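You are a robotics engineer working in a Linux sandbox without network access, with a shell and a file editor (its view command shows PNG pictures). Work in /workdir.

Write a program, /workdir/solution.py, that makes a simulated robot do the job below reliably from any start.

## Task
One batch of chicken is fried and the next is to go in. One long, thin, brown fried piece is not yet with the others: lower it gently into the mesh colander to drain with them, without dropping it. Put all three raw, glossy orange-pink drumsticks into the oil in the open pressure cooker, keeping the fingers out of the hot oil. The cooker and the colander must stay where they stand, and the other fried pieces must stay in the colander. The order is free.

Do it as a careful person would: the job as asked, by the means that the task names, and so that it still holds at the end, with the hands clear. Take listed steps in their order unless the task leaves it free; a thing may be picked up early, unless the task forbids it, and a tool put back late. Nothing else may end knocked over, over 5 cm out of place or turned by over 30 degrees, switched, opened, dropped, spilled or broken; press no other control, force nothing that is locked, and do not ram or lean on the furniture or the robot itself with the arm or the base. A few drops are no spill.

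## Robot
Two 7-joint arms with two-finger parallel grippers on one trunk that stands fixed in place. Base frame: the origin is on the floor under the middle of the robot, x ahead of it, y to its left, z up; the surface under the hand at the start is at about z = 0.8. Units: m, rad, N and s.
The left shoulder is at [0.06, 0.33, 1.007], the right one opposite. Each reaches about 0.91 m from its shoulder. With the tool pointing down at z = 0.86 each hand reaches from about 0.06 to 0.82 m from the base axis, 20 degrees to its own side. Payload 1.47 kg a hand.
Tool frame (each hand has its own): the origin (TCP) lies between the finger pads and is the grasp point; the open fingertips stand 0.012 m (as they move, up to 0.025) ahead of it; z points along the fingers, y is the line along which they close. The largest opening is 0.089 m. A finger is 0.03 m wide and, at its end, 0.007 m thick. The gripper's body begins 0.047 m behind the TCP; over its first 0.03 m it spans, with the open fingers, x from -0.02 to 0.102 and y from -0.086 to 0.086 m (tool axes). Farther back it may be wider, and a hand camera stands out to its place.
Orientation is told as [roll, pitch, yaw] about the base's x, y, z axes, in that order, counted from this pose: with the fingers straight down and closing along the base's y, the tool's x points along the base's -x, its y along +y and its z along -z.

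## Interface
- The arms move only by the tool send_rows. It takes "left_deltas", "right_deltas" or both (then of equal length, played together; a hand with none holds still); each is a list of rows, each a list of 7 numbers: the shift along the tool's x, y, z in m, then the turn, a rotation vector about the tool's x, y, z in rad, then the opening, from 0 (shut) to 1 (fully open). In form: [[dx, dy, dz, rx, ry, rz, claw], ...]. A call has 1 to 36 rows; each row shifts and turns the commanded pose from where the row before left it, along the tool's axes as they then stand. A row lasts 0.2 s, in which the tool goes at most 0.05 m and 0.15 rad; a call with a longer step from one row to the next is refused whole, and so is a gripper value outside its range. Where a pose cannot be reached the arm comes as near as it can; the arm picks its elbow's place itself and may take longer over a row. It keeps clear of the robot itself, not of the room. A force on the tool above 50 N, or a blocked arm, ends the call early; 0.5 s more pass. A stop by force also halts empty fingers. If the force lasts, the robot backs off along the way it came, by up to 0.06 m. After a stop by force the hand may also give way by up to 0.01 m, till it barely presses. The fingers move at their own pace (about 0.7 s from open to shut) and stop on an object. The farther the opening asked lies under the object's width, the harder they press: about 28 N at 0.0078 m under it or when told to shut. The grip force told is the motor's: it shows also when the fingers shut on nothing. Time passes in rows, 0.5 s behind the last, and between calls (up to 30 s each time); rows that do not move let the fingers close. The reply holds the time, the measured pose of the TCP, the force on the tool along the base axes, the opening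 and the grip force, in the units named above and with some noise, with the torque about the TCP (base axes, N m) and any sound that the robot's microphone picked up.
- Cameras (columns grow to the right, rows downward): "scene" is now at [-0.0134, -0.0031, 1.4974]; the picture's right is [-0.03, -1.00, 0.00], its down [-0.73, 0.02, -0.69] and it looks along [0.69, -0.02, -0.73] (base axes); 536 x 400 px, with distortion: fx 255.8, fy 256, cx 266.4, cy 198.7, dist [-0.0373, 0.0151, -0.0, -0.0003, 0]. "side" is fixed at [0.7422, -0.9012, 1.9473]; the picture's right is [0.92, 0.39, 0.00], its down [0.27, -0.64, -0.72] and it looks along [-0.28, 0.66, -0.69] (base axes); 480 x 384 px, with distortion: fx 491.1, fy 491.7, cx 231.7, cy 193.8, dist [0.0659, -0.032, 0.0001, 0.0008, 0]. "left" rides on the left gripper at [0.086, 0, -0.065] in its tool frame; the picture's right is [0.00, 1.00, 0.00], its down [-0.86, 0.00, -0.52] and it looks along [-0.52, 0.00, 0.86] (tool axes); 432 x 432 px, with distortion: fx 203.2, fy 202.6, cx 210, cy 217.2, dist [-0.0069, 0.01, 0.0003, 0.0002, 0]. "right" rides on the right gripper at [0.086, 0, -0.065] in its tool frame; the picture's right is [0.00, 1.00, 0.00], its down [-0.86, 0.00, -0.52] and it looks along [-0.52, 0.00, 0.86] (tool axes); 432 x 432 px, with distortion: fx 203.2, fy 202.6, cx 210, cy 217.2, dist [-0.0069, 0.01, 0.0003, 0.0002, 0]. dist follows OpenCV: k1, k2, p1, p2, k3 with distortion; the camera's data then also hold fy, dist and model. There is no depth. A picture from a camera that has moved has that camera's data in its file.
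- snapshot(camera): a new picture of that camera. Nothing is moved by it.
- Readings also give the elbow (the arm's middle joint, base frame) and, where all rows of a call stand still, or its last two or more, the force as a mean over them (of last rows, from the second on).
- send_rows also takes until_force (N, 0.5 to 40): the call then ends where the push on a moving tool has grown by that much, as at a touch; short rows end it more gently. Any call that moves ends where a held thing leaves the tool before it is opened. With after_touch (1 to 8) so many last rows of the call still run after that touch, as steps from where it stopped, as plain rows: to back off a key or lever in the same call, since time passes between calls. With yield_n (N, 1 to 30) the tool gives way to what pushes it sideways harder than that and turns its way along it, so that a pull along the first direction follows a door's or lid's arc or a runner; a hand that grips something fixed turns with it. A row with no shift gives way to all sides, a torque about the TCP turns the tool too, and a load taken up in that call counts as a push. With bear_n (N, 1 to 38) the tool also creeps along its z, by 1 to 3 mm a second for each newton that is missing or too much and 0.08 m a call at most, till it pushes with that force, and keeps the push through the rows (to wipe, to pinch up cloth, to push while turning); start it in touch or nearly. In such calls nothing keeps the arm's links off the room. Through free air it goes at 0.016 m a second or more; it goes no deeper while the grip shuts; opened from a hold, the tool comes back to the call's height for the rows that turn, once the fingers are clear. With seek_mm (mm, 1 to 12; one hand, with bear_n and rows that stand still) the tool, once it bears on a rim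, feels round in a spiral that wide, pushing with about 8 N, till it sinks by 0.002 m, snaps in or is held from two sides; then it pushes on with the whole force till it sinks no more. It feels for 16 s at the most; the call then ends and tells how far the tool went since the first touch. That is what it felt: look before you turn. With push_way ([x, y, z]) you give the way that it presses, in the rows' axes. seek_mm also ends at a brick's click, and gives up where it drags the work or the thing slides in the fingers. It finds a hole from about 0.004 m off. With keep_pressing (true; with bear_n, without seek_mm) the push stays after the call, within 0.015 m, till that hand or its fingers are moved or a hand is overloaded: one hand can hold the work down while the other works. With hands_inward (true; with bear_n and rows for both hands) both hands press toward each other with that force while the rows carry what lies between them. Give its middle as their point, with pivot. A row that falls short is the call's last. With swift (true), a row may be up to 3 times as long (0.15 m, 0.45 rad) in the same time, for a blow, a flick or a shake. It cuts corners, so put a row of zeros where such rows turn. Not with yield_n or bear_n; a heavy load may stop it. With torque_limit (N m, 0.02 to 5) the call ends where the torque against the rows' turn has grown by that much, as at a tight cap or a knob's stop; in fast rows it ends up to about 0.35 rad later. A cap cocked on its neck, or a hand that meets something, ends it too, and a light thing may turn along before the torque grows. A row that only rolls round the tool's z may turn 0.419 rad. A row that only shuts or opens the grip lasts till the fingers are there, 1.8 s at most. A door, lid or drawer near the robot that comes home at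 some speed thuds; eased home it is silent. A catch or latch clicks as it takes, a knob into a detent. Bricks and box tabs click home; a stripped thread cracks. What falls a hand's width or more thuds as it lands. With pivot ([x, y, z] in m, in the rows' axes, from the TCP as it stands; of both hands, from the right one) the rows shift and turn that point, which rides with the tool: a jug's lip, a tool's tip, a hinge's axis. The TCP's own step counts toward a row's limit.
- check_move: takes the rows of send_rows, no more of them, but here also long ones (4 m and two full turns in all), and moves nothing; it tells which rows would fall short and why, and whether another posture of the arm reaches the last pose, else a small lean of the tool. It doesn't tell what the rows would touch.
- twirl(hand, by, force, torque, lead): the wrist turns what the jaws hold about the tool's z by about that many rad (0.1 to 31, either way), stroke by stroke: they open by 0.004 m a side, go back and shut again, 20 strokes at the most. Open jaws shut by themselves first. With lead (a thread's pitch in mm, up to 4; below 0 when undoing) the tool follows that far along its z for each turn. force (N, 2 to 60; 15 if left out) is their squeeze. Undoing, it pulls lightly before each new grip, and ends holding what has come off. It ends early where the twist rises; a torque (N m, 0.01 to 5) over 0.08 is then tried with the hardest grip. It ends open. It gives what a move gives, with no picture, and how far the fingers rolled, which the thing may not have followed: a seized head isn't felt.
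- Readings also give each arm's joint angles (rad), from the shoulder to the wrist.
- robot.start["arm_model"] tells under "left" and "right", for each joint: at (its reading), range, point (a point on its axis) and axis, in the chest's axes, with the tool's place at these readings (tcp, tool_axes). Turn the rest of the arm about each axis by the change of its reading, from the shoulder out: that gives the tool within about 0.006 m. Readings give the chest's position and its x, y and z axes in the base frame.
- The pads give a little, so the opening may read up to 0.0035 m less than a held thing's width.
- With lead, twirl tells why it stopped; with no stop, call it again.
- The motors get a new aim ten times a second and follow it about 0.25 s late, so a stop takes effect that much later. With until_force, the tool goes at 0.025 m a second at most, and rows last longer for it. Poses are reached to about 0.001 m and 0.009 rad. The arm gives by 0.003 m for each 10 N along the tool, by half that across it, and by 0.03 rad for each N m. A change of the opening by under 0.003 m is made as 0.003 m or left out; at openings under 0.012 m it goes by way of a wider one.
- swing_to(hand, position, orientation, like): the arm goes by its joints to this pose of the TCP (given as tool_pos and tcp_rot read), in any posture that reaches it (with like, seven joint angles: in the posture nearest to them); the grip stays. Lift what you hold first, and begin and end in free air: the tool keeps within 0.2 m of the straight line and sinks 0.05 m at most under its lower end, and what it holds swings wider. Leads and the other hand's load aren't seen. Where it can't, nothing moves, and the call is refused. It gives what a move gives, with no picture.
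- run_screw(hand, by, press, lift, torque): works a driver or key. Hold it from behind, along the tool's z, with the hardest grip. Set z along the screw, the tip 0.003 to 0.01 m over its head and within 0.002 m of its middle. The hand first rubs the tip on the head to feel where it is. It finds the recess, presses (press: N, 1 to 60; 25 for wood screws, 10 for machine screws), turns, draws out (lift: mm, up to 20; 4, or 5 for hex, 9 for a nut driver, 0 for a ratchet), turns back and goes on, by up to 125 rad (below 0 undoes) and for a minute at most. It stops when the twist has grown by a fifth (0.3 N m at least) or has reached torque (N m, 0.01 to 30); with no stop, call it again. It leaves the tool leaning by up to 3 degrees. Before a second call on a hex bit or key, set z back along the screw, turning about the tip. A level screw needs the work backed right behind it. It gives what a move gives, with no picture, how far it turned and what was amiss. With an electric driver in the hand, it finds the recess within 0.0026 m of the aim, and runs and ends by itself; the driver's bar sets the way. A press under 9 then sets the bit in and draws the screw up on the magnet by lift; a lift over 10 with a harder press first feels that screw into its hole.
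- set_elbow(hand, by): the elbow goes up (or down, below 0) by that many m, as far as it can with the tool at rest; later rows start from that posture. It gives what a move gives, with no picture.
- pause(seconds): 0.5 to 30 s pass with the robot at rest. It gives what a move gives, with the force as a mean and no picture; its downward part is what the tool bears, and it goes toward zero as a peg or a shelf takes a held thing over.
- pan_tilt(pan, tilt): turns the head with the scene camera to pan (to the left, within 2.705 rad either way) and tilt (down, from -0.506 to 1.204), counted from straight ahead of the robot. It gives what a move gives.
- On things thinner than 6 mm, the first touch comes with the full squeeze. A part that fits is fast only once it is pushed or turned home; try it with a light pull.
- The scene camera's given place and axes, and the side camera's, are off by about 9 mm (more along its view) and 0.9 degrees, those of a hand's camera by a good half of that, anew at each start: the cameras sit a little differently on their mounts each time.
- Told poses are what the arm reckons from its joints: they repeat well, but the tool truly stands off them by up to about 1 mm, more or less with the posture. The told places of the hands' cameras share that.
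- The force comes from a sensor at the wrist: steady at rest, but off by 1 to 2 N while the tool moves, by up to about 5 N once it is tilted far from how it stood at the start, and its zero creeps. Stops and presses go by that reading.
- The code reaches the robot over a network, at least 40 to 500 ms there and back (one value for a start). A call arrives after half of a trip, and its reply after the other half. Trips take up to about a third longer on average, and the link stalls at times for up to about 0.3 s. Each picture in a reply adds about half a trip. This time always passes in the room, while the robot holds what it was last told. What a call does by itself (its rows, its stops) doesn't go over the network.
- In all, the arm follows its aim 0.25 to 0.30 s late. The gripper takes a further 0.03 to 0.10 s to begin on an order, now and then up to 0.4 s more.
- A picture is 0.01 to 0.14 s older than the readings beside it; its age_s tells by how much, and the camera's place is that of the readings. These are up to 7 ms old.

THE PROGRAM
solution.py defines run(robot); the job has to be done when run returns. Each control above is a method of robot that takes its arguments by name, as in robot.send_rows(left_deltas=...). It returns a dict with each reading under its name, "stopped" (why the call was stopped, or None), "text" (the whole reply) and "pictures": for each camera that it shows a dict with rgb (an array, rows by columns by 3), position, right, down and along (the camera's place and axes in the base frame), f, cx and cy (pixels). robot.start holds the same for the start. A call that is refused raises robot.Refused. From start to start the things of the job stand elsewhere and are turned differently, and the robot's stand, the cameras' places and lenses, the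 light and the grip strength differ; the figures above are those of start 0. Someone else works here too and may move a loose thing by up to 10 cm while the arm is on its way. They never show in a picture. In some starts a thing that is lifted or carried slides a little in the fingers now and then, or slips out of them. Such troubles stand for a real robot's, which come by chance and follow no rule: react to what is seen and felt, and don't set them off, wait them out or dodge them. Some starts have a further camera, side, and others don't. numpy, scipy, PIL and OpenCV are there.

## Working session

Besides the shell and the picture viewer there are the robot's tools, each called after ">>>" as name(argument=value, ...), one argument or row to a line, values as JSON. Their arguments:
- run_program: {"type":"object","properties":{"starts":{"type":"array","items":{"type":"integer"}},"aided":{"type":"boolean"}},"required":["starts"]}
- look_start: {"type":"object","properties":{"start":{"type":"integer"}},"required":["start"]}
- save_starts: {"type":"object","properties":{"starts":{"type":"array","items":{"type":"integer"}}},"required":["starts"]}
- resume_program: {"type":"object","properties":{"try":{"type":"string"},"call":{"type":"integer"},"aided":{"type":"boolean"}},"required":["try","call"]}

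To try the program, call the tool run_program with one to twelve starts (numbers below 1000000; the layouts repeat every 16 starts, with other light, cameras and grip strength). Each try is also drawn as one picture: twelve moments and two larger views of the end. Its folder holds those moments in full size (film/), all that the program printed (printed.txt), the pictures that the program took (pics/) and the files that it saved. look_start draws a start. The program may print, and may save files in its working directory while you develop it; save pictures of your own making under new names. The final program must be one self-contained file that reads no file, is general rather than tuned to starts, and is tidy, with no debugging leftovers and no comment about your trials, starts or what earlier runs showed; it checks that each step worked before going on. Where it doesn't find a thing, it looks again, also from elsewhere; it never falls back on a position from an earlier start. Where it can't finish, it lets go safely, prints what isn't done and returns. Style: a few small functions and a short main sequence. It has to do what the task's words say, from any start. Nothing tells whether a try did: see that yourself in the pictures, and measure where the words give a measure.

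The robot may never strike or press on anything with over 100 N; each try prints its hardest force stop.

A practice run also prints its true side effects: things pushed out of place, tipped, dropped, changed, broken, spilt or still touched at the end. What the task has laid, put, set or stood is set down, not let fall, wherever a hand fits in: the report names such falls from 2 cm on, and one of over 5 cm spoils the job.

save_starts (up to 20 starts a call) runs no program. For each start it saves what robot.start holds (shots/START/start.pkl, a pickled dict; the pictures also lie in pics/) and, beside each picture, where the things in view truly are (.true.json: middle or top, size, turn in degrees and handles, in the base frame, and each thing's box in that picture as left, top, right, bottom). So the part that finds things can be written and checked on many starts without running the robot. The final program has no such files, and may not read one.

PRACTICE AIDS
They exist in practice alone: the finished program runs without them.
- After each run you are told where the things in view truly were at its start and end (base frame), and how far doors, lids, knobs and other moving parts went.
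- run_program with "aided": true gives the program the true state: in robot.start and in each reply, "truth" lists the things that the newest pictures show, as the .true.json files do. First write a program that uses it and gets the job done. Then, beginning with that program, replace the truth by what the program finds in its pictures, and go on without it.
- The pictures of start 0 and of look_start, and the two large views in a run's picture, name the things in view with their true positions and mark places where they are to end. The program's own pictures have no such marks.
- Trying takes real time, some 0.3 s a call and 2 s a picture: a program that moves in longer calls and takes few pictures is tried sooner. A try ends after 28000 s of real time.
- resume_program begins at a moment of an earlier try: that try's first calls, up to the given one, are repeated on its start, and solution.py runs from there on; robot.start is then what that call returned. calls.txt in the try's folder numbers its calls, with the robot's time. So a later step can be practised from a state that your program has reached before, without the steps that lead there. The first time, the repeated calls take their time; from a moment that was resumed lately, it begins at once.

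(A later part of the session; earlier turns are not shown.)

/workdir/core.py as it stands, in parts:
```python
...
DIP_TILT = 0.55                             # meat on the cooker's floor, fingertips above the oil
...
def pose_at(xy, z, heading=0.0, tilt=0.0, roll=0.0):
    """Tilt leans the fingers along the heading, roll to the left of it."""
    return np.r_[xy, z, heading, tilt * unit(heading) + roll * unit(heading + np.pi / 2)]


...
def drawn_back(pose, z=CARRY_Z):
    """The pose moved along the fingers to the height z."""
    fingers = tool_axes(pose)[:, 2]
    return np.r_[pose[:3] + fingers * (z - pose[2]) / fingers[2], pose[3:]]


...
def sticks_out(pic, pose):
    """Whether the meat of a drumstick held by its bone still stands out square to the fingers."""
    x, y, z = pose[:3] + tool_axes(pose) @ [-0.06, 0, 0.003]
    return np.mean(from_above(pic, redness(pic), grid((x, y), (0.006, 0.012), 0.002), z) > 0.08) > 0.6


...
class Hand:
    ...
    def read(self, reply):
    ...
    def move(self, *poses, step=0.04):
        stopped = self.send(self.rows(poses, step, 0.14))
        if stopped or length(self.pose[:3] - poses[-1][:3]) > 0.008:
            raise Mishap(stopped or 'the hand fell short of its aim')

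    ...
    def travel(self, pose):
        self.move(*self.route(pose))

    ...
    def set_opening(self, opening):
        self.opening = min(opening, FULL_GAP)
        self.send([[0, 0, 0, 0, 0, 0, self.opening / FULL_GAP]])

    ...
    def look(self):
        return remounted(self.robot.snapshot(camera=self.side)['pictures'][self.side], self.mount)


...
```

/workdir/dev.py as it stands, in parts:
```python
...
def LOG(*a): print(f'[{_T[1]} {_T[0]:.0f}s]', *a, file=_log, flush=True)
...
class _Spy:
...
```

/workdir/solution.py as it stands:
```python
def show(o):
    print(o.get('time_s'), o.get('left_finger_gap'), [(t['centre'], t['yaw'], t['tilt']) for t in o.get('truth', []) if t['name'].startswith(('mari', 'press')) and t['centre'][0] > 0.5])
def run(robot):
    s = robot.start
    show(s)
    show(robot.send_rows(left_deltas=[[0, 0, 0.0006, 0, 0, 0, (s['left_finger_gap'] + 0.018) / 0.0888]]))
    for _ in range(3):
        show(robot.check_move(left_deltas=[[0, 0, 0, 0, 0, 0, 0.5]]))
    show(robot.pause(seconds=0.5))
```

```bash
cd /workdir && sed -n 330,368p core.py; cut -c1-230 runs/028_start4002/log.txt | grep -n -v "^\[[0-9]* [0-9]*s\]   l 1 " | sed -n 1,200p | tail -120
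```

```text
        """Plays the rows; returns why they were stopped, or None."""
        for first in range(0, len(rows), 36):
            reply = self.robot.send_rows(**{f'{self.side}_deltas': rows[first:first + 36]}, **options)
            self.read(reply)
            if reply['stopped']:
                return reply['stopped']
        return None

    def move(self, *poses, step=0.04):
        stopped = self.send(self.rows(poses, step, 0.14))
        if stopped or length(self.pose[:3] - poses[-1][:3]) > 0.008:
            raise Mishap(stopped or 'the hand fell short of its aim')

    def is_near(self, pose):
        return length(pose[:3] - self.pose[:3]) < 0.05 and abs(wrap(pose[3] - self.pose[3])) < 0.4

    def route(self, pose):
        """The way to a pose: up, into the lane, along it while turning, and out again."""
        if self.is_near(pose):
            return [pose]
        start = at_height(self.pose, max(self.pose[2], CARRY_Z))
        return [start, np.r_[LANE_X, start[1:]], np.r_[LANE_X, pose[1:]], pose]

    def travel(self, pose):
        self.move(*self.route(pose))

    def reaches(self, pose, *onward):
        rows = self.rows([*self.route(pose), *onward], 0.15, 0.5)
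        reply = self.robot.check_move(**{f'{self.side}_deltas': rows})
        return 'fall short' not in reply['text']

    def lower(self, pose, force, step=0.005):
        """Goes down to the pose, or to a touch; returns by how much it stayed above the pose."""
        self.send(self.rows([pose], step, 0.14), until_force=force)
        return self.pose[2] - pose[2]

    def set_opening(self, opening):
        self.opening = min(opening, FULL_GAP)
        self.send([[0, 0, 0, 0, 0, 0, self.opening / FULL_GAP]])
88:[99 185s]   l 3  [0.708 0.234 1.037] [-0.4   0.54  3.02] gap 0.0399 0.0 F [ 1.6 -0.4  0.9] j7 0.709  
89:[100 187s]   l 4  [0.708 0.234 1.164] [-0.4   0.54  3.02] gap 0.0399 0.0 F [ 1.9 -0.1  0.2] j7 0.506  
90:[100 187s] into_cooker -> None 
91:[101 193s]   l 21  [0.612 0.192 1.195] [-0.01  0.55  3.14] gap 0.0888 0.1 F [ 1.8 -0.9  0.4] j7 0.351  
92:[102 193s]   truth long[ 0.351 -0.311  0.819]@-90 mari[0.381 0.352 0.822]@-106 mari[0.701 0.248 0.955]@-1 mari[ 0.323 -0.062  0.82 ]@173
93:[102 193s] meat_in -> arr(266, 2) 
94:[102 193s] count_frying -> 1 
95:[103 197s]   l 13  [0.359 0.2   1.2  ] [ 0.    0.   -3.14] gap 0.0888 0.0 F [0.4 0.1 0.6] j7 0.335  
96:[104 197s]   truth long[ 0.351 -0.311  0.819]@-90 mari[0.381 0.352 0.822]@-106 mari[0.701 0.248 0.955]@-1 mari[ 0.323 -0.062  0.82 ]@173
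97:[104 197s] find_pieces -> [raw[ 0.326 -0.052]@167, raw[0.379 0.354]@-105] 
98:[106 197s] best_grip -> G(raw[ 0.326 -0.052]@167 hold0.039 [ 0.288 -0.043  0.826  2.92  -0.     0.   ]) 
99:[107 206s]   l 29  [ 0.29  -0.044  0.951] [ 0.   -0.   -0.22] gap 0.0888 0.0 F [ 0.8  0.4 -0.1] j7 -2.356  
100:[108 206s]   truth long[ 0.351 -0.311  0.819]@-90 mari[0.381 0.352 0.822]@-106 mari[0.701 0.248 0.955]@-1 mari[ 0.323 -0.062  0.82 ]@173
101:[108 206s] find_pieces -> [raw[ 0.322 -0.057]@170] 
102:[109 206s] best_grip -> G(raw[ 0.322 -0.057]@170 hold0.039 [ 0.284 -0.05   0.826  2.964 -0.     0.   ]) 
103:[110 209s]   l 3  [ 0.283 -0.05   0.881] [ 0.   -0.   -0.18] gap 0.0489 0.1 F [0.1 0.  0.2] j7 -2.276  
104:[111 212s]   l 12 uf [ 0.283 -0.05   0.825] [-0.    0.   -0.17] gap 0.0489 0.1 F [0.6 0.3 0.5] j7 -2.246  
107:[122 228s]   l 5  [ 0.283 -0.05   0.951] [-0.    0.   -0.18] gap 0.0207 15.5 F [ 0.5  0.5 -0.8] j7 -2.304  
108:[122 228s] take -> None 
109:[123 237s]   l 36  [0.533 0.191 1.196] [0.   0.56 3.13] gap 0.0207 15.5 F [ 1.4 -0.9 -0.3] j7 0.307  
110:[124 239s]   l 2  [0.611 0.191 1.197] [-0.    0.56  3.13] gap 0.0207 14.9 F [ 1.3 -1.  -0.2] j7 0.328  
111:[125 239s]   truth long[ 0.351 -0.311  0.819]@-90 mari[0.381 0.352 0.822]@-106 mari[0.701 0.248 0.955]@-1 mari[0.584 0.2   1.159]@-6
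112:[125 239s] sticks_out -> False 
113:[125 239s] into_cooker MISHAP the drumstick has swung down in the fingers
114:[126 247s]   l 26  [ 0.291 -0.051  0.95 ] [ 0.    0.   -1.57] gap 0.0207 15.2 F [ 0.4  0.1 -0.8] j7 2.159  
115:[127 253s]   l 26 uf [ 0.291 -0.051  0.826] [ 0.    0.   -1.57] gap 0.0207 15.6 F [0.1 0.6 0.8] j7 2.054 stopped in row 26 (left hand): the force on the tool changed by as much as was asked; the commanded pose now l 
116:[129 256s]   l 3  [ 0.291 -0.051  0.855] [ 0.    0.   -1.57] gap 0.0387 0.0 F [0.3 0.2 0. ] j7 2.091  
117:[130 258s]   l 3  [ 0.291 -0.052  0.951] [ 0.   -0.   -1.57] gap 0.0387 0.1 F [-0.1  0.1  0.2] j7 2.157  
118:[130 258s] lay_down -> None 
119:[131 262s]   l 16  [0.359 0.2   1.2  ] [ 0.    0.   -3.14] gap 0.0885 0.1 F [0.6 0.3 0.4] j7 0.244  
120:[132 262s]   truth long[ 0.351 -0.311  0.819]@-90 mari[0.381 0.352 0.822]@-106 mari[0.701 0.248 0.955]@-1 mari[ 0.282 -0.093  0.82 ]@86
121:[132 262s] find_pieces -> [raw[ 0.289 -0.087]@81, raw[0.378 0.354]@-105] 
122:[134 262s] best_grip -> G(raw[ 0.289 -0.087]@81 hold0.039 [ 0.295 -0.049  0.826  1.406  0.     0.   ]) 
123:[135 268s]   l 15  [ 0.295 -0.047  0.949] [ 0.   -0.   -1.73] gap 0.0885 0.0 F [0.2 0.2 0.5] j7 2.098  
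124:[136 268s]   truth long[ 0.351 -0.311  0.819]@-90 mari[0.381 0.352 0.822]@-106 mari[0.701 0.248 0.955]@-1 mari[ 0.282 -0.093  0.82 ]@86
125:[136 268s] find_pieces -> [raw[ 0.286 -0.09 ]@83] 
126:[137 268s] best_grip -> G(raw[ 0.286 -0.09 ]@83 hold0.039 [ 0.291 -0.051  0.826  1.454  0.     0.   ]) 
127:[138 271s]   l 3  [ 0.29  -0.051  0.881] [-0.    0.01 -1.69] gap 0.0483 0.1 F [-0.1  0.3  0.5] j7 2.126  
128:[139 274s]   l 11 uf [ 0.291 -0.051  0.826] [ 0.   -0.01 -1.69] gap 0.0483 0.0 F [0.4 0.3 0.6] j7 2.046  
132:[150 291s]   l 5  [ 0.29  -0.051  0.949] [-0.    0.   -1.69] gap 0.0195 13.1 F [-0.2  0.6 -0.9] j7 2.159  
133:[150 291s] take -> None 
134:[151 297s]   l 25  [0.612 0.193 1.195] [0.   0.55 3.14] gap 0.0195 13.2 F [ 1.2 -1.1 -0.4] j7 0.337  
135:[152 297s]   truth long[ 0.351 -0.311  0.819]@-90 mari[0.381 0.352 0.822]@-106 mari[0.701 0.248 0.955]@-1 mari[0.613 0.198 1.135]@-58
136:[152 297s] sticks_out -> False 
137:[152 297s] into_cooker MISHAP the drumstick has swung down in the fingers
138:[153 304s]   l 26  [ 0.291 -0.052  0.951] [ 0.   -0.   -1.57] gap 0.0195 13.0 F [ 0.1  0.4 -1.2] j7 2.306  
139:[154 307s]   l 27 uf [ 0.291 -0.053  0.908] [ 0.    0.   -1.57] gap 0.0195 12.9 F [ 0.   0.2 -0.8] j7 2.325 stopped in row 11 (left hand): the force on the tool changed by as much as was asked; the commanded pose now l 
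140:[155 313s]   l 24 uf [ 0.29  -0.014  0.835] [ 0.    0.   -1.57] gap 0.0201 15.0 F [ 0.1  0.2 -1. ] j7 2.246 stopped in row 24 (left hand): the force on the tool changed by as much as was asked; the commanded pose now l 
141:[157 316s]   l 3  [ 0.291 -0.015  0.866] [ 0.    0.   -1.57] gap 0.0384 0.1 F [ 0.4  0.  -0.4] j7 2.258  
142:[158 318s]   l 3  [ 0.29  -0.015  0.95 ] [ 0.   -0.   -1.57] gap 0.0384 0.1 F [0.1 0.1 0.1] j7 2.206  
143:[158 318s] lay_down -> None 
144:[159 323s]   l 16  [0.361 0.199 1.2  ] [ 0.   -0.   -3.14] gap 0.0888 0.0 F [0.  0.  0.2] j7 0.281  
145:[160 323s]   truth long[ 0.351 -0.311  0.819]@-90 mari[0.381 0.352 0.822]@-106 mari[0.701 0.248 0.955]@-1 mari[ 0.28  -0.055  0.82 ]@85
146:[160 323s] find_pieces -> [raw[ 0.286 -0.052]@79, raw[0.379 0.354]@-105] 
147:[162 323s] best_grip -> G(raw[ 0.286 -0.052]@79 hold0.039 [ 0.294 -0.013  0.826  1.375  0.     0.   ]) 
148:[163 329s]   l 14  [ 0.293 -0.012  0.949] [ 0.    0.   -1.77] gap 0.0888 0.0 F [ 0.1  0.3 -0.1] j7 2.044  
149:[164 329s]   truth long[ 0.351 -0.311  0.819]@-90 mari[0.381 0.352 0.822]@-106 mari[0.701 0.248 0.955]@-1 mari[ 0.28  -0.055  0.82 ]@85
150:[164 329s] find_pieces -> [raw[ 0.284 -0.052]@82] 
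151:[165 329s] best_grip -> G(raw[ 0.284 -0.052]@82 hold0.039 [ 0.289 -0.014  0.826  1.425  0.     0.   ]) 
152:[166 332s]   l 3  [ 0.289 -0.015  0.881] [-0.    0.   -1.72] gap 0.0483 0.1 F [ 0.2 -0.2  0.1] j7 2.155  
153:[167 335s]   l 12 uf [ 0.289 -0.013  0.826] [ 0.    0.   -1.72] gap 0.0483 0.0 F [-0.1  0.1 -0.2] j7 2.157  
157:[178 352s]   l 5  [ 0.29  -0.012  0.949] [ 0.   -0.   -1.72] gap 0.0207 15.7 F [ 0.1 -0.1 -1.1] j7 2.094  
158:[178 352s] take -> None 
159:[179 359s]   l 25  [0.61  0.193 1.196] [-0.    0.55 -3.14] gap 0.0195 12.5 F [ 1.6 -0.7 -0.3] j7 0.353  
160:[180 359s]   truth long[ 0.351 -0.311  0.819]@-90 mari[0.381 0.352 0.822]@-106 mari[0.701 0.248 0.955]@-1 mari[0.626 0.199 1.132]@-161
161:[180 359s] sticks_out -> False 
162:[180 359s] into_cooker MISHAP the drumstick has swung down in the fingers
163:[181 367s]   l 26  [ 0.29  -0.012  0.951] [-0.   -0.   -1.58] gap 0.0195 12.8 F [ 0.5  0.3 -0.8] j7 2.197  
164:[182 369s]   l 26 uf [ 0.29  -0.013  0.923] [-0.   -0.   -1.57] gap 0.0195 13.2 F [ 0.6  0.  -1.4] j7 2.218 stopped in row 7 (left hand): the force on the tool changed by as much as was asked; the commanded pose now li 
165:[183 372s]   l 32 uf [0.29  0.004 0.917] [-0.   -0.   -1.57] gap 0.0195 13.4 F [ 0.1  0.2 -0.2] j7 2.171 stopped in row 7 (left hand): the force on the tool changed by as much as was asked; the commanded pose now li 
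166:[185 374s]   l 3  [0.29  0.003 0.946] [-0.   -0.   -1.57] gap 0.0375 0.0 F [0.5 0.2 0.3] j7 2.162  
168:[186 376s] lay_down -> None 
169:[187 380s]   l 16  [0.359 0.2   1.201] [-0.    0.    3.14] gap 0.0885 0.0 F [0.2 0.  0. ] j7 0.291  
170:[188 380s]   truth long[ 0.351 -0.311  0.819]@-90 mari[0.381 0.352 0.822]@-106 mari[0.701 0.248 0.955]@-1 mari[0.135 0.118 0.756]@56
171:[188 380s] find_pieces -> [raw[0.379 0.354]@-105] 
172:[189 380s] best_grip -> G(raw[0.379 0.354]@-105 hold0.039 [ 0.369  0.316  0.826 -1.825  0.    -0.   ]) 
173:[190 386s]   l 17  [0.367 0.316 0.949] [0.   0.   1.32] gap 0.0885 0.1 F [ 0.3 -0.4  0.1] j7 -1.59  
174:[191 386s]   truth long[ 0.351 -0.311  0.819]@-90 mari[0.381 0.352 0.822]@-106 mari[0.701 0.248 0.955]@-1 mari[0.135 0.118 0.756]@56
175:[191 386s] find_pieces -> [raw[0.378 0.353]@-106] 
176:[192 386s] best_grip -> G(raw[0.378 0.353]@-106 hold0.039 [ 0.367  0.315  0.826 -1.857  0.    -0.   ]) 
177:[193 389s]   l 3  [0.367 0.316 0.881] [0.   0.   1.29] gap 0.0483 0.0 F [0.3 0.3 0.3] j7 -1.63  
178:[194 392s]   l 12 uf [0.367 0.316 0.826] [ 0.   -0.    1.28] gap 0.0483 0.1 F [ 0.6 -0.1  0. ] j7 -1.649  
181:[205 409s]   l 5  [0.367 0.315 0.95 ] [0.   0.   1.28] gap 0.0213 16.9 F [ 0.4  0.1 -0.8] j7 -1.625  
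182:[205 409s] take -> None 
183:[206 416s]   l 27  [0.61  0.19  1.196] [-0.01  0.55  3.14] gap 0.0213 16.8 F [ 1.6 -1.4 -0.7] j7 0.319  
184:[207 416s]   truth long[ 0.351 -0.311  0.819]@-90 mari[0.579 0.194 1.172]@-1 mari[0.701 0.248 0.955]@-1 mari[0.135 0.118 0.756]@56
185:[207 416s] sticks_out -> True 
186:[207 416s] find_rim -> [0.672 0.194] 
187:[207 416s] cooker_slot -> [ 0.028 -0.047  1.006 -0.15   0.49  -0.435] 
188:[208 420s]   l 5  [0.7   0.145 1.154] [0.39 0.54 3.1 ] gap 0.0213 16.9 F [ 1.5 -1.8 -0.4] j7 -0.002  
189:[209 428s]   l 30 uf [0.701 0.143 1.008] [0.4  0.53 3.1 ] gap 0.0213 16.4 F [ 1.3 -1.8 -0.1] j7 -0.11  
190:[211 430s]   l 3  [0.701 0.143 1.037] [0.4  0.53 3.1 ] gap 0.0396 0.0 F [ 1.1 -2.2  0.8] j7 -0.089  
191:[212 432s]   l 4  [0.701 0.144 1.165] [0.4  0.53 3.11] gap 0.0396 0.0 F [ 1.3 -2.2  0.6] j7 0.023  
192:[212 432s] into_cooker -> None 
193:[213 439s]   l 23  [0.612 0.19  1.195] [0.   0.55 3.14] gap 0.0888 0.0 F [ 1.6 -1.7  0.4] j7 0.218  
194:[214 439s]   truth long[ 0.351 -0.311  0.819]@-90 mari[0.69  0.133 0.957]@-6 mari[0.701 0.248 0.955]@-1 mari[0.135 0.118 0.756]@56
195:[214 439s] meat_in -> arr(494, 2) 
196:[214 439s] count_frying -> 2 
197:[215 444s]   l 13  [0.36  0.201 1.2  ] [-0.    0.   -3.14] gap 0.0888 0.1 F [ 0.4 -0.1  0. ] j7 0.079  
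198:[216 444s]   truth long[ 0.351 -0.311  0.819]@-90 mari[0.69  0.133 0.957]@-6 mari[0.701 0.248 0.955]@-1 mari[0.135 0.118 0.756]@56
199:[216 444s] find_pieces -> [] 
200:[217 448s]   l 10  [0.36  0.451 1.2  ] [ 0.    0.   -3.14] gap 0.0888 0.0 F [ 0.3 -0.5 -0.3] j7 -0.438  
201:[218 448s]   truth long[ 0.351 -0.311  0.819]@-90 mari[0.69  0.133 0.957]@-6 mari[0.701 0.248 0.955]@-1 mari[0.135 0.118 0.756]@56
202:[218 448s] find_pieces -> [fried[0.166 0.144]@51] 
203:[219 452s]   l 12  [0.36 0.3  1.1 ] [-0.    0.   -1.94] gap 0.0888 0.1 F [ 0.8  0.1 -0.3] j7 0.845  
204:[220 452s]   truth long[ 0.351 -0.311  0.819]@-90 mari[0.69  0.133 0.957]@-6 mari[0.701 0.248 0.955]@-1 mari[0.135 0.118 0.756]@56
205:[220 452s] find_pieces -> [] 
206:[221 458s]   l 21  [0.359 0.049 1.101] [0.   0.   1.94] gap 0.0888 0.1 F [ 0.3  0.3 -0.5] j7 -0.649  
207:[222 458s]   truth long[ 0.351 -0.311  0.819]@-90 mari[0.69  0.133 0.957]@-6 mari[0.701 0.248 0.955]@-1 mari[0.135 0.118 0.756]@56
208:[222 458s] find_pieces -> [] 
209:[223 462s]   l 12  [ 0.36  -0.099  1.2  ] [-0.    0.   -3.14] gap 0.0888 0.1 F [ 0.5  0.1 -0.6] j7 1.194  
210:[224 462s]   truth long[ 0.351 -0.311  0.819]@-90 mari[0.69  0.133 0.957]@-6 mari[0.701 0.248 0.955]@-1 mari[0.135 0.118 0.756]@56
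211:[224 462s] find_pieces -> [fried[ 0.352 -0.307]@67] 
212:[225 468s]   l 17  [0.612 0.192 1.194] [0.01 0.55 3.14] gap 0.0888 0.1 F [ 1.4 -1.5  0.7] j7 0.307  
213:[226 468s]   truth long[ 0.351 -0.311  0.819]@-90 mari[0.69  0.133 0.957]@-6 mari[0.701 0.248 0.955]@-1 mari[0.135 0.118 0.756]@55
214:[226 468s] meat_in -> arr(485, 2) 
215:[226 468s] count_frying -> 2 
216:[227 472s]   l 13  [0.36  0.199 1.199] [-0.    0.   -3.14] gap 0.0888 0.1 F [ 0.7  0.1 -0.1] j7 0.239  
217:[228 472s]   truth long[ 0.351 -0.311  0.819]@-90 mari[0.69  0.133 0.957]@-6 mari[0.701 0.248 0.955]@-1 mari[0.135 0.118 0.756]@55
218:[228 472s] find_pieces -> [] 
```

```bash
cd /workdir && cut -c1-200 runs/028_start4002/log.txt | sed -n '104,108p;128,133p;153,158p;178,182p'; echo; grep -h -B4 "take -> None" runs/027_start3018/log.txt | cut -c1-170; grep -h "sticks_out" runs/027_start3018/log.txt; sed -n 105,125p runs/028_start4002/calls.txt
```

```text
[111 212s]   l 12 uf [ 0.283 -0.05   0.825] [-0.    0.   -0.17] gap 0.0489 0.1 F [0.6 0.3 0.5] j7 -2.246  
[120 225s]   l 1  [ 0.283 -0.05   0.825] [-0.    0.   -0.17] gap 0.0216 3.4 F [0.6 0.3 0.6] j7 -2.246  
[121 226s]   l 1  [ 0.283 -0.05   0.825] [-0.    0.   -0.17] gap 0.0207 15.7 F [0.6 0.6 0.5] j7 -2.246  
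[122 228s]   l 5  [ 0.283 -0.05   0.951] [-0.    0.   -0.18] gap 0.0207 15.5 F [ 0.5  0.5 -0.8] j7 -2.304  
[122 228s] take -> None 
[139 274s]   l 11 uf [ 0.291 -0.051  0.826] [ 0.   -0.01 -1.69] gap 0.0483 0.0 F [0.4 0.3 0.6] j7 2.046  
[147 286s]   l 1  [ 0.291 -0.051  0.826] [ 0.   -0.01 -1.69] gap 0.0216 1.5 F [0.4 0.1 0.1] j7 2.046  
[148 288s]   l 1  [ 0.291 -0.051  0.826] [ 0.   -0.01 -1.69] gap 0.0213 4.4 F [0.4 0.  0.1] j7 2.047  
[149 289s]   l 1  [ 0.291 -0.051  0.826] [ 0.   -0.01 -1.69] gap 0.0207 15.9 F [0.4 0.1 0.2] j7 2.047  
[150 291s]   l 5  [ 0.29  -0.051  0.949] [-0.    0.   -1.69] gap 0.0195 13.1 F [-0.2  0.6 -0.9] j7 2.159  
[150 291s] take -> None 
[167 335s]   l 12 uf [ 0.289 -0.013  0.826] [ 0.    0.   -1.72] gap 0.0483 0.0 F [-0.1  0.1 -0.2] j7 2.157  
[175 346s]   l 1  [ 0.289 -0.013  0.826] [ 0.    0.   -1.71] gap 0.0237 1.2 F [0.7 0.  0.1] j7 2.161  
[176 348s]   l 1  [ 0.289 -0.013  0.826] [ 0.    0.   -1.71] gap 0.0216 4.4 F [ 0.6  0.4 -0.3] j7 2.161  
[177 349s]   l 1  [ 0.289 -0.013  0.826] [ 0.    0.   -1.71] gap 0.0207 15.8 F [-0.5  1.5  3.4] j7 2.159  
[178 352s]   l 5  [ 0.29  -0.012  0.949] [ 0.   -0.   -1.72] gap 0.0207 15.7 F [ 0.1 -0.1 -1.1] j7 2.094  
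[178 352s] take -> None 
[194 392s]   l 12 uf [0.367 0.316 0.826] [ 0.   -0.    1.28] gap 0.0483 0.1 F [ 0.6 -0.1  0. ] j7 -1.649  
[203 406s]   l 1  [0.367 0.316 0.826] [-0.   -0.    1.28] gap 0.0219 5.6 F [0.3 0.3 0.2] j7 -1.649  
[204 407s]   l 1  [0.367 0.316 0.826] [-0.   -0.    1.28] gap 0.0213 16.5 F [ 0.7 -0.2 -0.2] j7 -1.649  
[205 409s]   l 5  [0.367 0.315 0.95 ] [0.   0.   1.28] gap 0.0213 16.9 F [ 0.4  0.1 -0.8] j7 -1.625  
[205 409s] take -> None 

[27 42s]   l 12 uf [0.209 0.078 0.825] [0.   0.   1.54] gap 0.0484 0.1 F [ 0.4  0.  -0.2] j7 -0.569  
[36 51s]   l 1  [0.208 0.077 0.826] [-0.    0.    1.54] gap 0.0216 3.4 F [ 0.  -0.3  0.4] j7 -0.557  
[37 53s]   l 1  [0.208 0.077 0.826] [-0.    0.    1.53] gap 0.0212 12.0 F [0.2 0.2 2.4] j7 -0.564  
[38 55s]   l 5  [0.209 0.077 0.949] [0.   0.   1.54] gap 0.0212 11.9 F [ 0.3 -0.2 -1.1] j7 -0.555  
[38 55s] take -> None 
--
[56 95s]   l 12 uf [0.386 0.276 0.825] [ 0.   -0.    0.22] gap 0.0488 0.0 F [ 0.3  0.3 -0.3] j7 -2.053  
[65 104s]   l 1  [0.386 0.276 0.826] [-0.   -0.    0.22] gap 0.0224 5.4 F [ 0.4 -0.1  0. ] j7 -2.059  
[66 105s]   l 1  [0.386 0.276 0.826] [-0.   -0.    0.22] gap 0.022 12.2 F [ 0.3 -0.1 -0.1] j7 -2.059  
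[67 107s]   l 5  [0.384 0.276 0.951] [-0.    0.    0.22] gap 0.0216 11.8 F [ 0.2 -0.1 -1.3] j7 -2.126  
[67 107s] take -> None 
--
[83 142s]   l 12 uf [0.37  0.274 0.826] [-0.    0.    1.62] gap 0.048 0.1 F [ 0.3 -0.2 -0.1] j7 -1.042  
[92 151s]   l 1  [0.37  0.274 0.826] [-0.    0.    1.62] gap 0.022 3.4 F [ 0.2 -0.2  0.1] j7 -1.042  
[93 153s]   l 1  [0.37  0.274 0.826] [-0.    0.    1.62] gap 0.0216 12.1 F [ 0.3 -0.2 -0.2] j7 -1.044  
[94 154s]   l 5  [0.37  0.274 0.95 ] [ 0.   -0.    1.63] gap 0.0216 12.2 F [ 0.   0.  -1.3] j7 -0.993  
[94 154s] take -> None 
--
[111 195s]   l 12 uf [ 0.394 -0.049  0.823] [-0.    0.    0.14] gap 0.0716 0.1 F [ 0.2 -0.2 -0.3] j7 -2.08  
[119 204s]   l 1  [ 0.393 -0.049  0.824] [-0.    0.    0.14] gap 0.048 2.1 F [-0.4  0.3  1.9] j7 -2.087  
[120 204s]   l 1  [ 0.394 -0.05   0.824] [-0.    0.    0.14] gap 0.0476 6.0 F [-0.6  0.4  2.5] j7 -2.087  
[121 206s]   l 6  [ 0.393 -0.049  0.949] [ 0.   -0.    0.14] gap 0.0468 4.9 F [ 0.3  0.  -1.1] j7 -2.115  
[121 206s] take -> None 
--
[142 243s]   l 1  [0.378 0.008 0.826] [ 0.    0.   -1.66] gap 0.0236 1.0 F [-0.1 -0.1  0. ] j7 2.407  
[143 244s]   l 1  [0.378 0.008 0.826] [ 0.    0.   -1.66] gap 0.0216 3.2 F [ 0.1 -0.2  0.2] j7 2.409  
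[144 245s]   l 1  [0.378 0.008 0.826] [ 0.    0.   -1.66] gap 0.0208 12.1 F [-0.3 -0.3  0.4] j7 2.409  
[145 247s]   l 5  [0.377 0.008 0.95 ] [-0.    0.   -1.66] gap 0.0208 11.5 F [ 0.2 -0.1 -1.1] j7 2.25  
[145 247s] take -> None 
--
[163 286s]   r 12 uf [ 0.351 -0.355  0.831] [ 0.    0.   -1.97] gap 0.0588 0.0 F [-0.1  0.  -0.1] j7 -1.183  
[172 295s]   r 1  [ 0.351 -0.355  0.831] [ 0.    0.   -1.97] gap 0.0336 3.8 F [0.1 0.  0.3] j7 -1.182  
[173 296s]   r 1  [ 0.351 -0.355  0.832] [ 0.    0.   -1.97] gap 0.0328 9.6 F [-0.1  0.1  0.4] j7 -1.182  
[174 297s]   r 5  [ 0.35  -0.355  0.95 ] [ 0.    0.   -1.96] gap 0.0328 10.2 F [ 0.   0.1 -1.1] j7 -1.182  
[174 297s] take -> None 
[40 62s] sticks_out -> True 
[69 114s] sticks_out -> False 
[96 161s] sticks_out -> True 
[147 253s] sticks_out -> True 
105 198.7 s check_move
106 199.1 s check_move
107 206.0 s send_rows
108 206.5 s snapshot
109 207.3 s check_move
110 208.9 s send_rows
111 212.3 s send_rows
112 214.0 s send_rows
113 215.8 s send_rows
114 217.5 s send_rows
115 218.7 s send_rows
116 219.9 s send_rows
117 221.1 s send_rows
118 222.3 s send_rows
119 223.5 s send_rows
120 224.9 s send_rows
121 226.3 s send_rows
122 228.3 s send_rows
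123 237.3 s send_rows
124 238.9 s send_rows
125 239.4 s snapshot
```

```bash
cd /workdir && for d in runs/02[678]_*; do echo -n "$(basename $d): "; awk '/take -> None/{printf "%s | ", last} /gap/{for(i=1;i<=NF;i++) if($i=="gap") last=$3" "$(i+1)" "$(i+2)} /sticks_out -> False/{printf "SWING | "}' $d/log.txt; echo; done
```

```text
026_start3008: l 0.0221 16.0 | l 0.0465 6.3 | l 0.0208 14.8 | l 0.0469 6.9 | l 0.0211 16.8 | r 0.0337 6.8 | 
026_start3009: l 0.0207 22.1 | l 0.0207 16.2 | l 0.0207 22.9 | r 0.0331 6.4 | 
026_start3010: l 0.0215 14.2 | l 0.0208 13.5 | l 0.0208 14.3 | r 0.0335 4.7 | 
026_start3011: l 0.0208 15.9 | l 0.022 17.0 | l 0.0465 7.9 | l 0.0208 16.3 | r 0.0335 6.6 | 
026_start3012: l 0.0207 17.1 | l 0.0207 16.3 | l 0.0207 16.1 | r 0.0333 6.5 | 
026_start3013: l 0.0209 15.8 | l 0.0212 16.8 | l 0.0441 9.0 | l 0.0212 16.4 | r 0.0331 6.6 | 
026_start3014: l 0.0212 17.4 | l 0.0204 23.0 | l 0.046 6.5 | l 0.0208 24.9 | r 0.0335 5.8 | 
026_start3015: l 0.0219 17.1 | l 0.0213 15.3 | l 0.0208 16.8 | r 0.0332 6.9 | 
027_start3016: l 0.0213 24.1 | l 0.0213 16.2 | l 0.0459 6.7 | l 0.0208 15.7 | r 0.0332 6.3 | 
027_start3017: l 0.0218 17.2 | l 0.0207 17.0 | l 0.0207 15.2 | r 0.0333 7.2 | 
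027_start3018: l 0.0212 11.9 | l 0.0216 11.8 | SWING | l 0.0216 12.2 | l 0.0468 4.9 | l 0.0208 11.5 | r 0.0328 10.2 | 
027_start3019: l 0.0216 17.0 | l 0.0209 16.3 | l 0.0212 16.0 | r 0.0337 6.9 | 
027_start3020: l 0.0227 17.2 | l 0.0208 17.2 | l 0.0467 7.2 | l 0.0211 17.5 | r 0.0336 6.5 | 
027_start3021: l 0.0207 17.7 | l 0.0207 16.8 | l 0.0469 7.7 | l 0.0211 25.4 | r 0.0333 6.8 | 
027_start3022: l 0.0216 15.1 | l 0.0207 14.6 | l 0.0464 6.5 | l 0.0213 15.5 | r 0.0337 6.9 | 
027_start3023: l 0.0207 16.6 | l 0.0216 16.4 | l 0.0213 16.7 | r 0.0337 5.4 | 
027_start3024: l 0.0211 15.8 | l 0.0463 3.5 | l 0.0209 16.1 | l 0.0468 5.3 | l 0.0211 15.6 | r 0.0336 5.2 | 
027_start3029: l 0.0207 23.1 | l 0.0207 23.9 | l 0.0445 11.4 | l 0.0211 23.8 | r 0.0335 6.1 | 
028_start4000: l 0.0212 15.3 | l 0.0464 4.7 | l 0.0208 16.5 | l 0.0464 4.9 | l 0.0208 16.6 | r 0.0335 4.8 | 
028_start4001: l 0.0207 16.5 | l 0.0205 16.5 | l 0.0205 17.2 | l 0.0244 17.1 | r 0.0336 6.9 | 
028_start4002: l 0.0216 16.4 | l 0.0207 15.5 | SWING | l 0.0195 13.1 | SWING | l 0.0207 15.7 | SWING | l 0.0213 16.9 | r 0.0336 3.9 | 
028_start4003: l 0.0213 16.0 | l 0.022 15.9 | l 0.0464 8.2 | l 0.0467 6.2 | l 0.0277 14.9 | r 0.0334 5.5 | 
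028_start4004: l 0.0213 16.0 | l 0.0208 15.6 | l 0.0213 15.9 | r 0.0335 6.5 | 
028_start4005: l 0.0203 23.0 | l 0.0209 24.5 | l 0.0445 11.1 | l 0.0216 25.1 | r 0.0331 8.8 | 
028_start4006: l 0.0216 15.5 | l 0.0208 15.3 | l 0.046 5.6 | l 0.0208 15.1 | l 0.0452 9.7 | l 0.0256 16.1 | l 0.0244 15.5 | r 0.0335 4.5 | 
028_start4007: l 0.0218 17.3 | l 0.0207 16.0 | l 0.0289 17.1 | l 0.0459 5.7 | l 0.0207 16.6 | r 0.0333 6.7 | 
```

```bash
cd /workdir && grep -h -B4 "take -> None" runs/028_start4005/log.txt runs/027_start3021/log.txt | cut -c1-130 | head -50
cat > bench.py <<'EOF'

def run(robot):
    robot = _Spy(robot)
    hand = Hand(robot, 'left')
    hand.opening = 0.0142
    hand.set_opening(0.012); LOG('0.012', hand.gap, hand.squeeze)
    hand.set_opening(0.0); LOG('shut', hand.gap, hand.squeeze)
    hand.move(drawn_back(hand.pose), step=0.025)
    hand.travel(pose_at((0.612, 0.192), 1.195, tilt=DIP_TILT))
    LOG(sticks_out(hand.look(), hand.pose))
    robot.pause(seconds=10)
    LOG(sticks_out(hand.look(), hand.pose))
    print(open('log.txt').read())
EOF
cat core.py dev.py bench.py > solution.py
```

```text
[37 66s]   l 1  [0.369 0.224 0.826] [0.   0.01 2.7 ] gap 0.0232 1.3 F [ 0.5 -0.6  0.6] j7 -0.14  
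[38 68s]   l 1  [0.369 0.224 0.826] [0.   0.01 2.7 ] gap 0.0216 3.5 F [ 0.5 -0.1  0.5] j7 -0.138  
[39 69s]   l 1  [0.369 0.224 0.826] [0.   0.01 2.7 ] gap 0.0203 23.5 F [ 0.2 -0.2  0.5] j7 -0.136  
[40 71s]   l 5  [0.37  0.225 0.95 ] [ 0.  -0.   2.7] gap 0.0203 23.0 F [ 0.3 -0.1 -0.9] j7 -0.143  
[40 71s] take -> None 
--
[83 149s]   l 12 uf [0.416 0.38  0.827] [ 0.   -0.    1.95] gap 0.0481 0.0 F [ 0.  -0.4  0.1] j7 -1.19  
[92 164s]   l 1  [0.416 0.38  0.827] [-0.    0.    1.95] gap 0.0216 6.4 F [ 0.2 -0.6  0.2] j7 -1.189  
[93 165s]   l 1  [0.416 0.38  0.827] [-0.    0.    1.95] gap 0.0209 24.6 F [ 0.8 -0.3  0.1] j7 -1.189  
[94 168s]   l 5  [0.417 0.381 0.949] [-0.    0.    1.95] gap 0.0209 24.5 F [ 0.2 -0.5 -1. ] j7 -1.079  
[94 168s] take -> None 
--
[140 250s]   l 12 uf [0.254 0.391 0.822] [-0.    0.   -2.68] gap 0.072 0.1 F [0.1 0.  0.6] j7 0.157  
[149 265s]   l 1  [0.255 0.391 0.824] [ 0.    0.   -2.68] gap 0.0452 4.4 F [-0.8 -0.8  4.6] j7 0.155  
[150 267s]   l 1  [0.256 0.391 0.824] [ 0.    0.   -2.68] gap 0.0439 11.2 F [ 0.5 -0.2  5. ] j7 0.157  
[151 269s]   l 6  [0.253 0.391 0.948] [ 0.    0.   -2.67] gap 0.0445 11.1 F [ 0.3  0.  -0.6] j7 0.162  
[151 269s] take -> None 
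--
[164 300s]   l 12 uf [0.293 0.331 0.826] [0.   0.   1.61] gap 0.0488 0.0 F [ 0.4 -0.2  0.5] j7 -1.365  
[173 314s]   l 1  [0.293 0.331 0.826] [0.   0.   1.61] gap 0.0223 7.7 F [ 0.1 -0.2  0.5] j7 -1.365  
[174 315s]   l 1  [0.293 0.331 0.826] [0.   0.   1.61] gap 0.0216 24.8 F [-0.1  0.1  0.7] j7 -1.365  
[175 317s]   l 5  [0.292 0.329 0.949] [-0.   -0.    1.61] gap 0.0216 25.1 F [ 0.1 -0.1 -0.8] j7 -1.365  
[175 317s] take -> None 
--
[202 381s]   r 12 uf [ 0.352 -0.05   0.831] [ 0.    0.   -1.96] gap 0.0589 0.0 F [-0.2  0.1 -0.3] j7 -0.403  
[210 392s]   r 1  [ 0.352 -0.05   0.831] [ 0.    0.   -1.96] gap 0.0344 1.2 F [ 0.  -0.1  0.1] j7 -0.403  
[211 394s]   r 1  [ 0.352 -0.05   0.831] [ 0.    0.   -1.96] gap 0.0331 8.4 F [-0.2  0.   0.4] j7 -0.403  
[212 395s]   r 5  [ 0.351 -0.05   0.95 ] [-0.   -0.   -1.96] gap 0.0331 8.8 F [-0.1 -0.2 -1.2] j7 -0.508  
[212 395s] take -> None 
--
[27 45s]   l 11 uf [0.305 0.4   0.826] [-0.    0.    2.61] gap 0.0476 0.1 F [ 0.1 -0.3  0.3] j7 -0.559  
[36 56s]   l 1  [0.305 0.4   0.825] [-0.    0.    2.61] gap 0.0218 3.6 F [-0.1 -0.8  0. ] j7 -0.559  
[37 57s]   l 1  [0.305 0.4   0.826] [-0.    0.    2.61] gap 0.0207 17.3 F [ 0.3 -0.7  0. ] j7 -0.557  
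[38 59s]   l 5  [0.304 0.4   0.95 ] [0.   0.   2.61] gap 0.0207 17.7 F [ 0.6 -0.3 -0.9] j7 -0.562  
[38 59s] take -> None 
--
[56 100s]   l 12 uf [0.264 0.11  0.826] [-0.   -0.   -0.19] gap 0.0483 0.2 F [ 0.3 -0.3  0. ] j7 -2.395  
[65 112s]   l 1  [0.265 0.111 0.826] [-0.  -0.  -0.2] gap 0.0218 4.2 F [ 0.6 -0.6 -0.1] j7 -2.402  
[66 113s]   l 1  [0.265 0.111 0.826] [-0.  -0.  -0.2] gap 0.0207 16.6 F [ 0.4 -0.6  0.1] j7 -2.402  
[67 116s]   l 5  [0.265 0.109 0.949] [ 0.    0.   -0.19] gap 0.0207 16.8 F [ 0.5 -0.6 -1.4] j7 -2.377  
[67 116s] take -> None 
--
[84 158s]   l 3  [0.437 0.383 0.878] [-0.    0.    0.34] gap 0.0721 0.0 F [0.2 0.3 0.1] j7 -2.806  
[85 161s]   l 12 uf [0.438 0.383 0.823] [0.   0.   0.35] gap 0.0721 0.1 F [ 0.5 -0.3  0. ] j7 -2.897  
[93 171s]   l 1  [0.438 0.383 0.824] [ 0.   -0.    0.35] gap 0.0469 7.3 F [ 0.  -0.5  2.2] j7 -2.896  
[94 173s]   l 6  [0.437 0.383 0.95 ] [-0.   -0.    0.34] gap 0.0469 7.7 F [ 0.6 -0.1 -1.1] j7 -2.759  
[94 173s] take -> None 
--
[115 209s]   l 1  [0.373 0.441 0.826] [ 0.    0.   -1.57] gap 0.0221 7.9 F [-0.7  0.   3. ] j7 1.122  
[116 211s]   l 1  [0.373 0.441 0.826] [ 0.    0.   -1.57] gap 0.0221 7.9 F [-1.1 -0.3  3.2] j7 1.121  
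```

>>> resume_program(
  try="028_start4002",
  call=121,
  aided=true,
)

```text
start 4002: the program ran to its end; ended at 255 s after 8 calls; force stops 0; side effects: raw is still touched; marinated drumstick was let fall 3 cm into its place; picture: runs/033_start4002/film.png
truly, at the start (base frame, m): long fried chicken piece middle [0.351, -0.311, 0.819], turned -90.0 degrees; colander top [0.609, -0.052, 0.916], turned -90.0 degrees; marinated drumstick middle [0.381, 0.352, 0.822], turned -106.0 degrees; cooker top [0.672, 0.19, 0.935], turned -83.0 degrees; marinated drumstick middle [0.299, 0.079, 0.82], turned -112.0 degrees; marinated drumstick middle [0.323, -0.062, 0.82], turned 173.0 degrees; pressure cooker middle [0.664, 0.253, 0.993], turned -83.0 degrees; fried thigh middle [0.594, 0.005, 0.943], turned -90.0 degrees; left burner knob middle [0.525, 0.1, 0.858], turned to -0.0 degrees (shut 0.0, open 170.0); fried drumstick middle [0.565, -0.062, 0.936], turned -90.0 degrees; small fried chicken piece middle [0.642, 0.023, 0.944], turned -89.0 degrees; pan support middle [0.65, 0.189, 0.912], turned -87.0 degrees
truly, at the end (base frame, m): long fried chicken piece middle [0.351, -0.311, 0.819], turned -90.0 degrees; colander top [0.609, -0.052, 0.916], turned -90.0 degrees; marinated drumstick middle [0.381, 0.352, 0.822], turned -106.0 degrees; cooker top [0.672, 0.19, 0.935], turned -83.0 degrees; marinated drumstick middle [0.701, 0.248, 0.955], turned -1.0 degrees; marinated drumstick middle [0.579, 0.2, 1.171], turned -4.0 degrees; pressure cooker middle [0.664, 0.253, 0.993], turned -83.0 degrees; pan support middle [0.65, 0.189, 0.912], turned -87.0 degrees; small fried chicken piece middle [0.642, 0.023, 0.944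], turned -89.0 degrees; fried thigh middle [0.594, 0.005, 0.943], turned -90.0 degrees; small fried chicken piece middle [0.665, -0.024, 0.935], turned -90.0 degrees; mesh colander middle [0.609, -0.052, 0.945], turned -90.0 degrees; fried drumstick middle [0.631, -0.053, 0.938], turned -90.0 degrees; left burner knob middle [0.525, 0.1, 0.858], turned to -0.0 degrees (shut 0.0, open 170.0); fried drumstick middle [0.565, -0.062, 0.936], turned -90.0 degrees; fried thigh middle [0.615, -0.111, 0.938], turned -90.0 degrees
truly, parts that move: left burner knob turns from 0 (shut) to 170 (open) degrees: -0 at the start, -0 to -0 on the way, -0 at the end; middle burner knob turns from 0 (shut) to 170 (open) degrees: -0 at the start, -0 to -0 on the way, -0 at the end; right burner knob turns from 0 (shut) to 170 (open) degrees: -0 at the start, -0 to -0 on the way, -0 at the end
[1 228s]   l 1  [ 0.284 -0.05   0.825] [-0.    0.   -0.17] gap 0.0204 21.2 F [ 0.  -0.1  0.2] j7 -2.25  
[1 228s] 0.012 0.0204 21.2
[2 230s]   l 1  [ 0.284 -0.05   0.825] [-0.    0.   -0.17] gap 0.0195 26.0 F [0.3 0.6 0.6] j7 -2.25  
[2 230s] shut 0.0195 26.0
[3 232s]   l 5  [ 0.284 -0.05   0.95 ] [-0.    0.01 -0.17] gap 0.0195 25.8 F [ 0.3  0.3 -0.8] j7 -2.3  
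[4 241s]   l 36  [0.533 0.192 1.196] [0.   0.56 3.14] gap 0.0195 25.3 F [ 1.4 -1.   0. ] j7 0.309  
[5 242s]   l 2  [0.611 0.191 1.197] [0.   0.56 3.14] gap 0.0195 26.0 F [ 1.5 -1.3 -0.3] j7 0.332  
[6 242s]   truth long[ 0.351 -0.311  0.819]@-90 mari[0.381 0.352 0.822]@-106 mari[0.701 0.248 0.955]@-1 mari[0.579 0.2   1.171]@-4
[6 242s] sticks_out -> True 
[6 242s] True
[8 254s]   truth long[ 0.351 -0.311  0.819]@-90 mari[0.381 0.352 0.822]@-106 mari[0.701 0.248 0.955]@-1 mari[0.579 0.2   1.171]@-4
[8 254s] sticks_out -> True 
[8 254s] True
```

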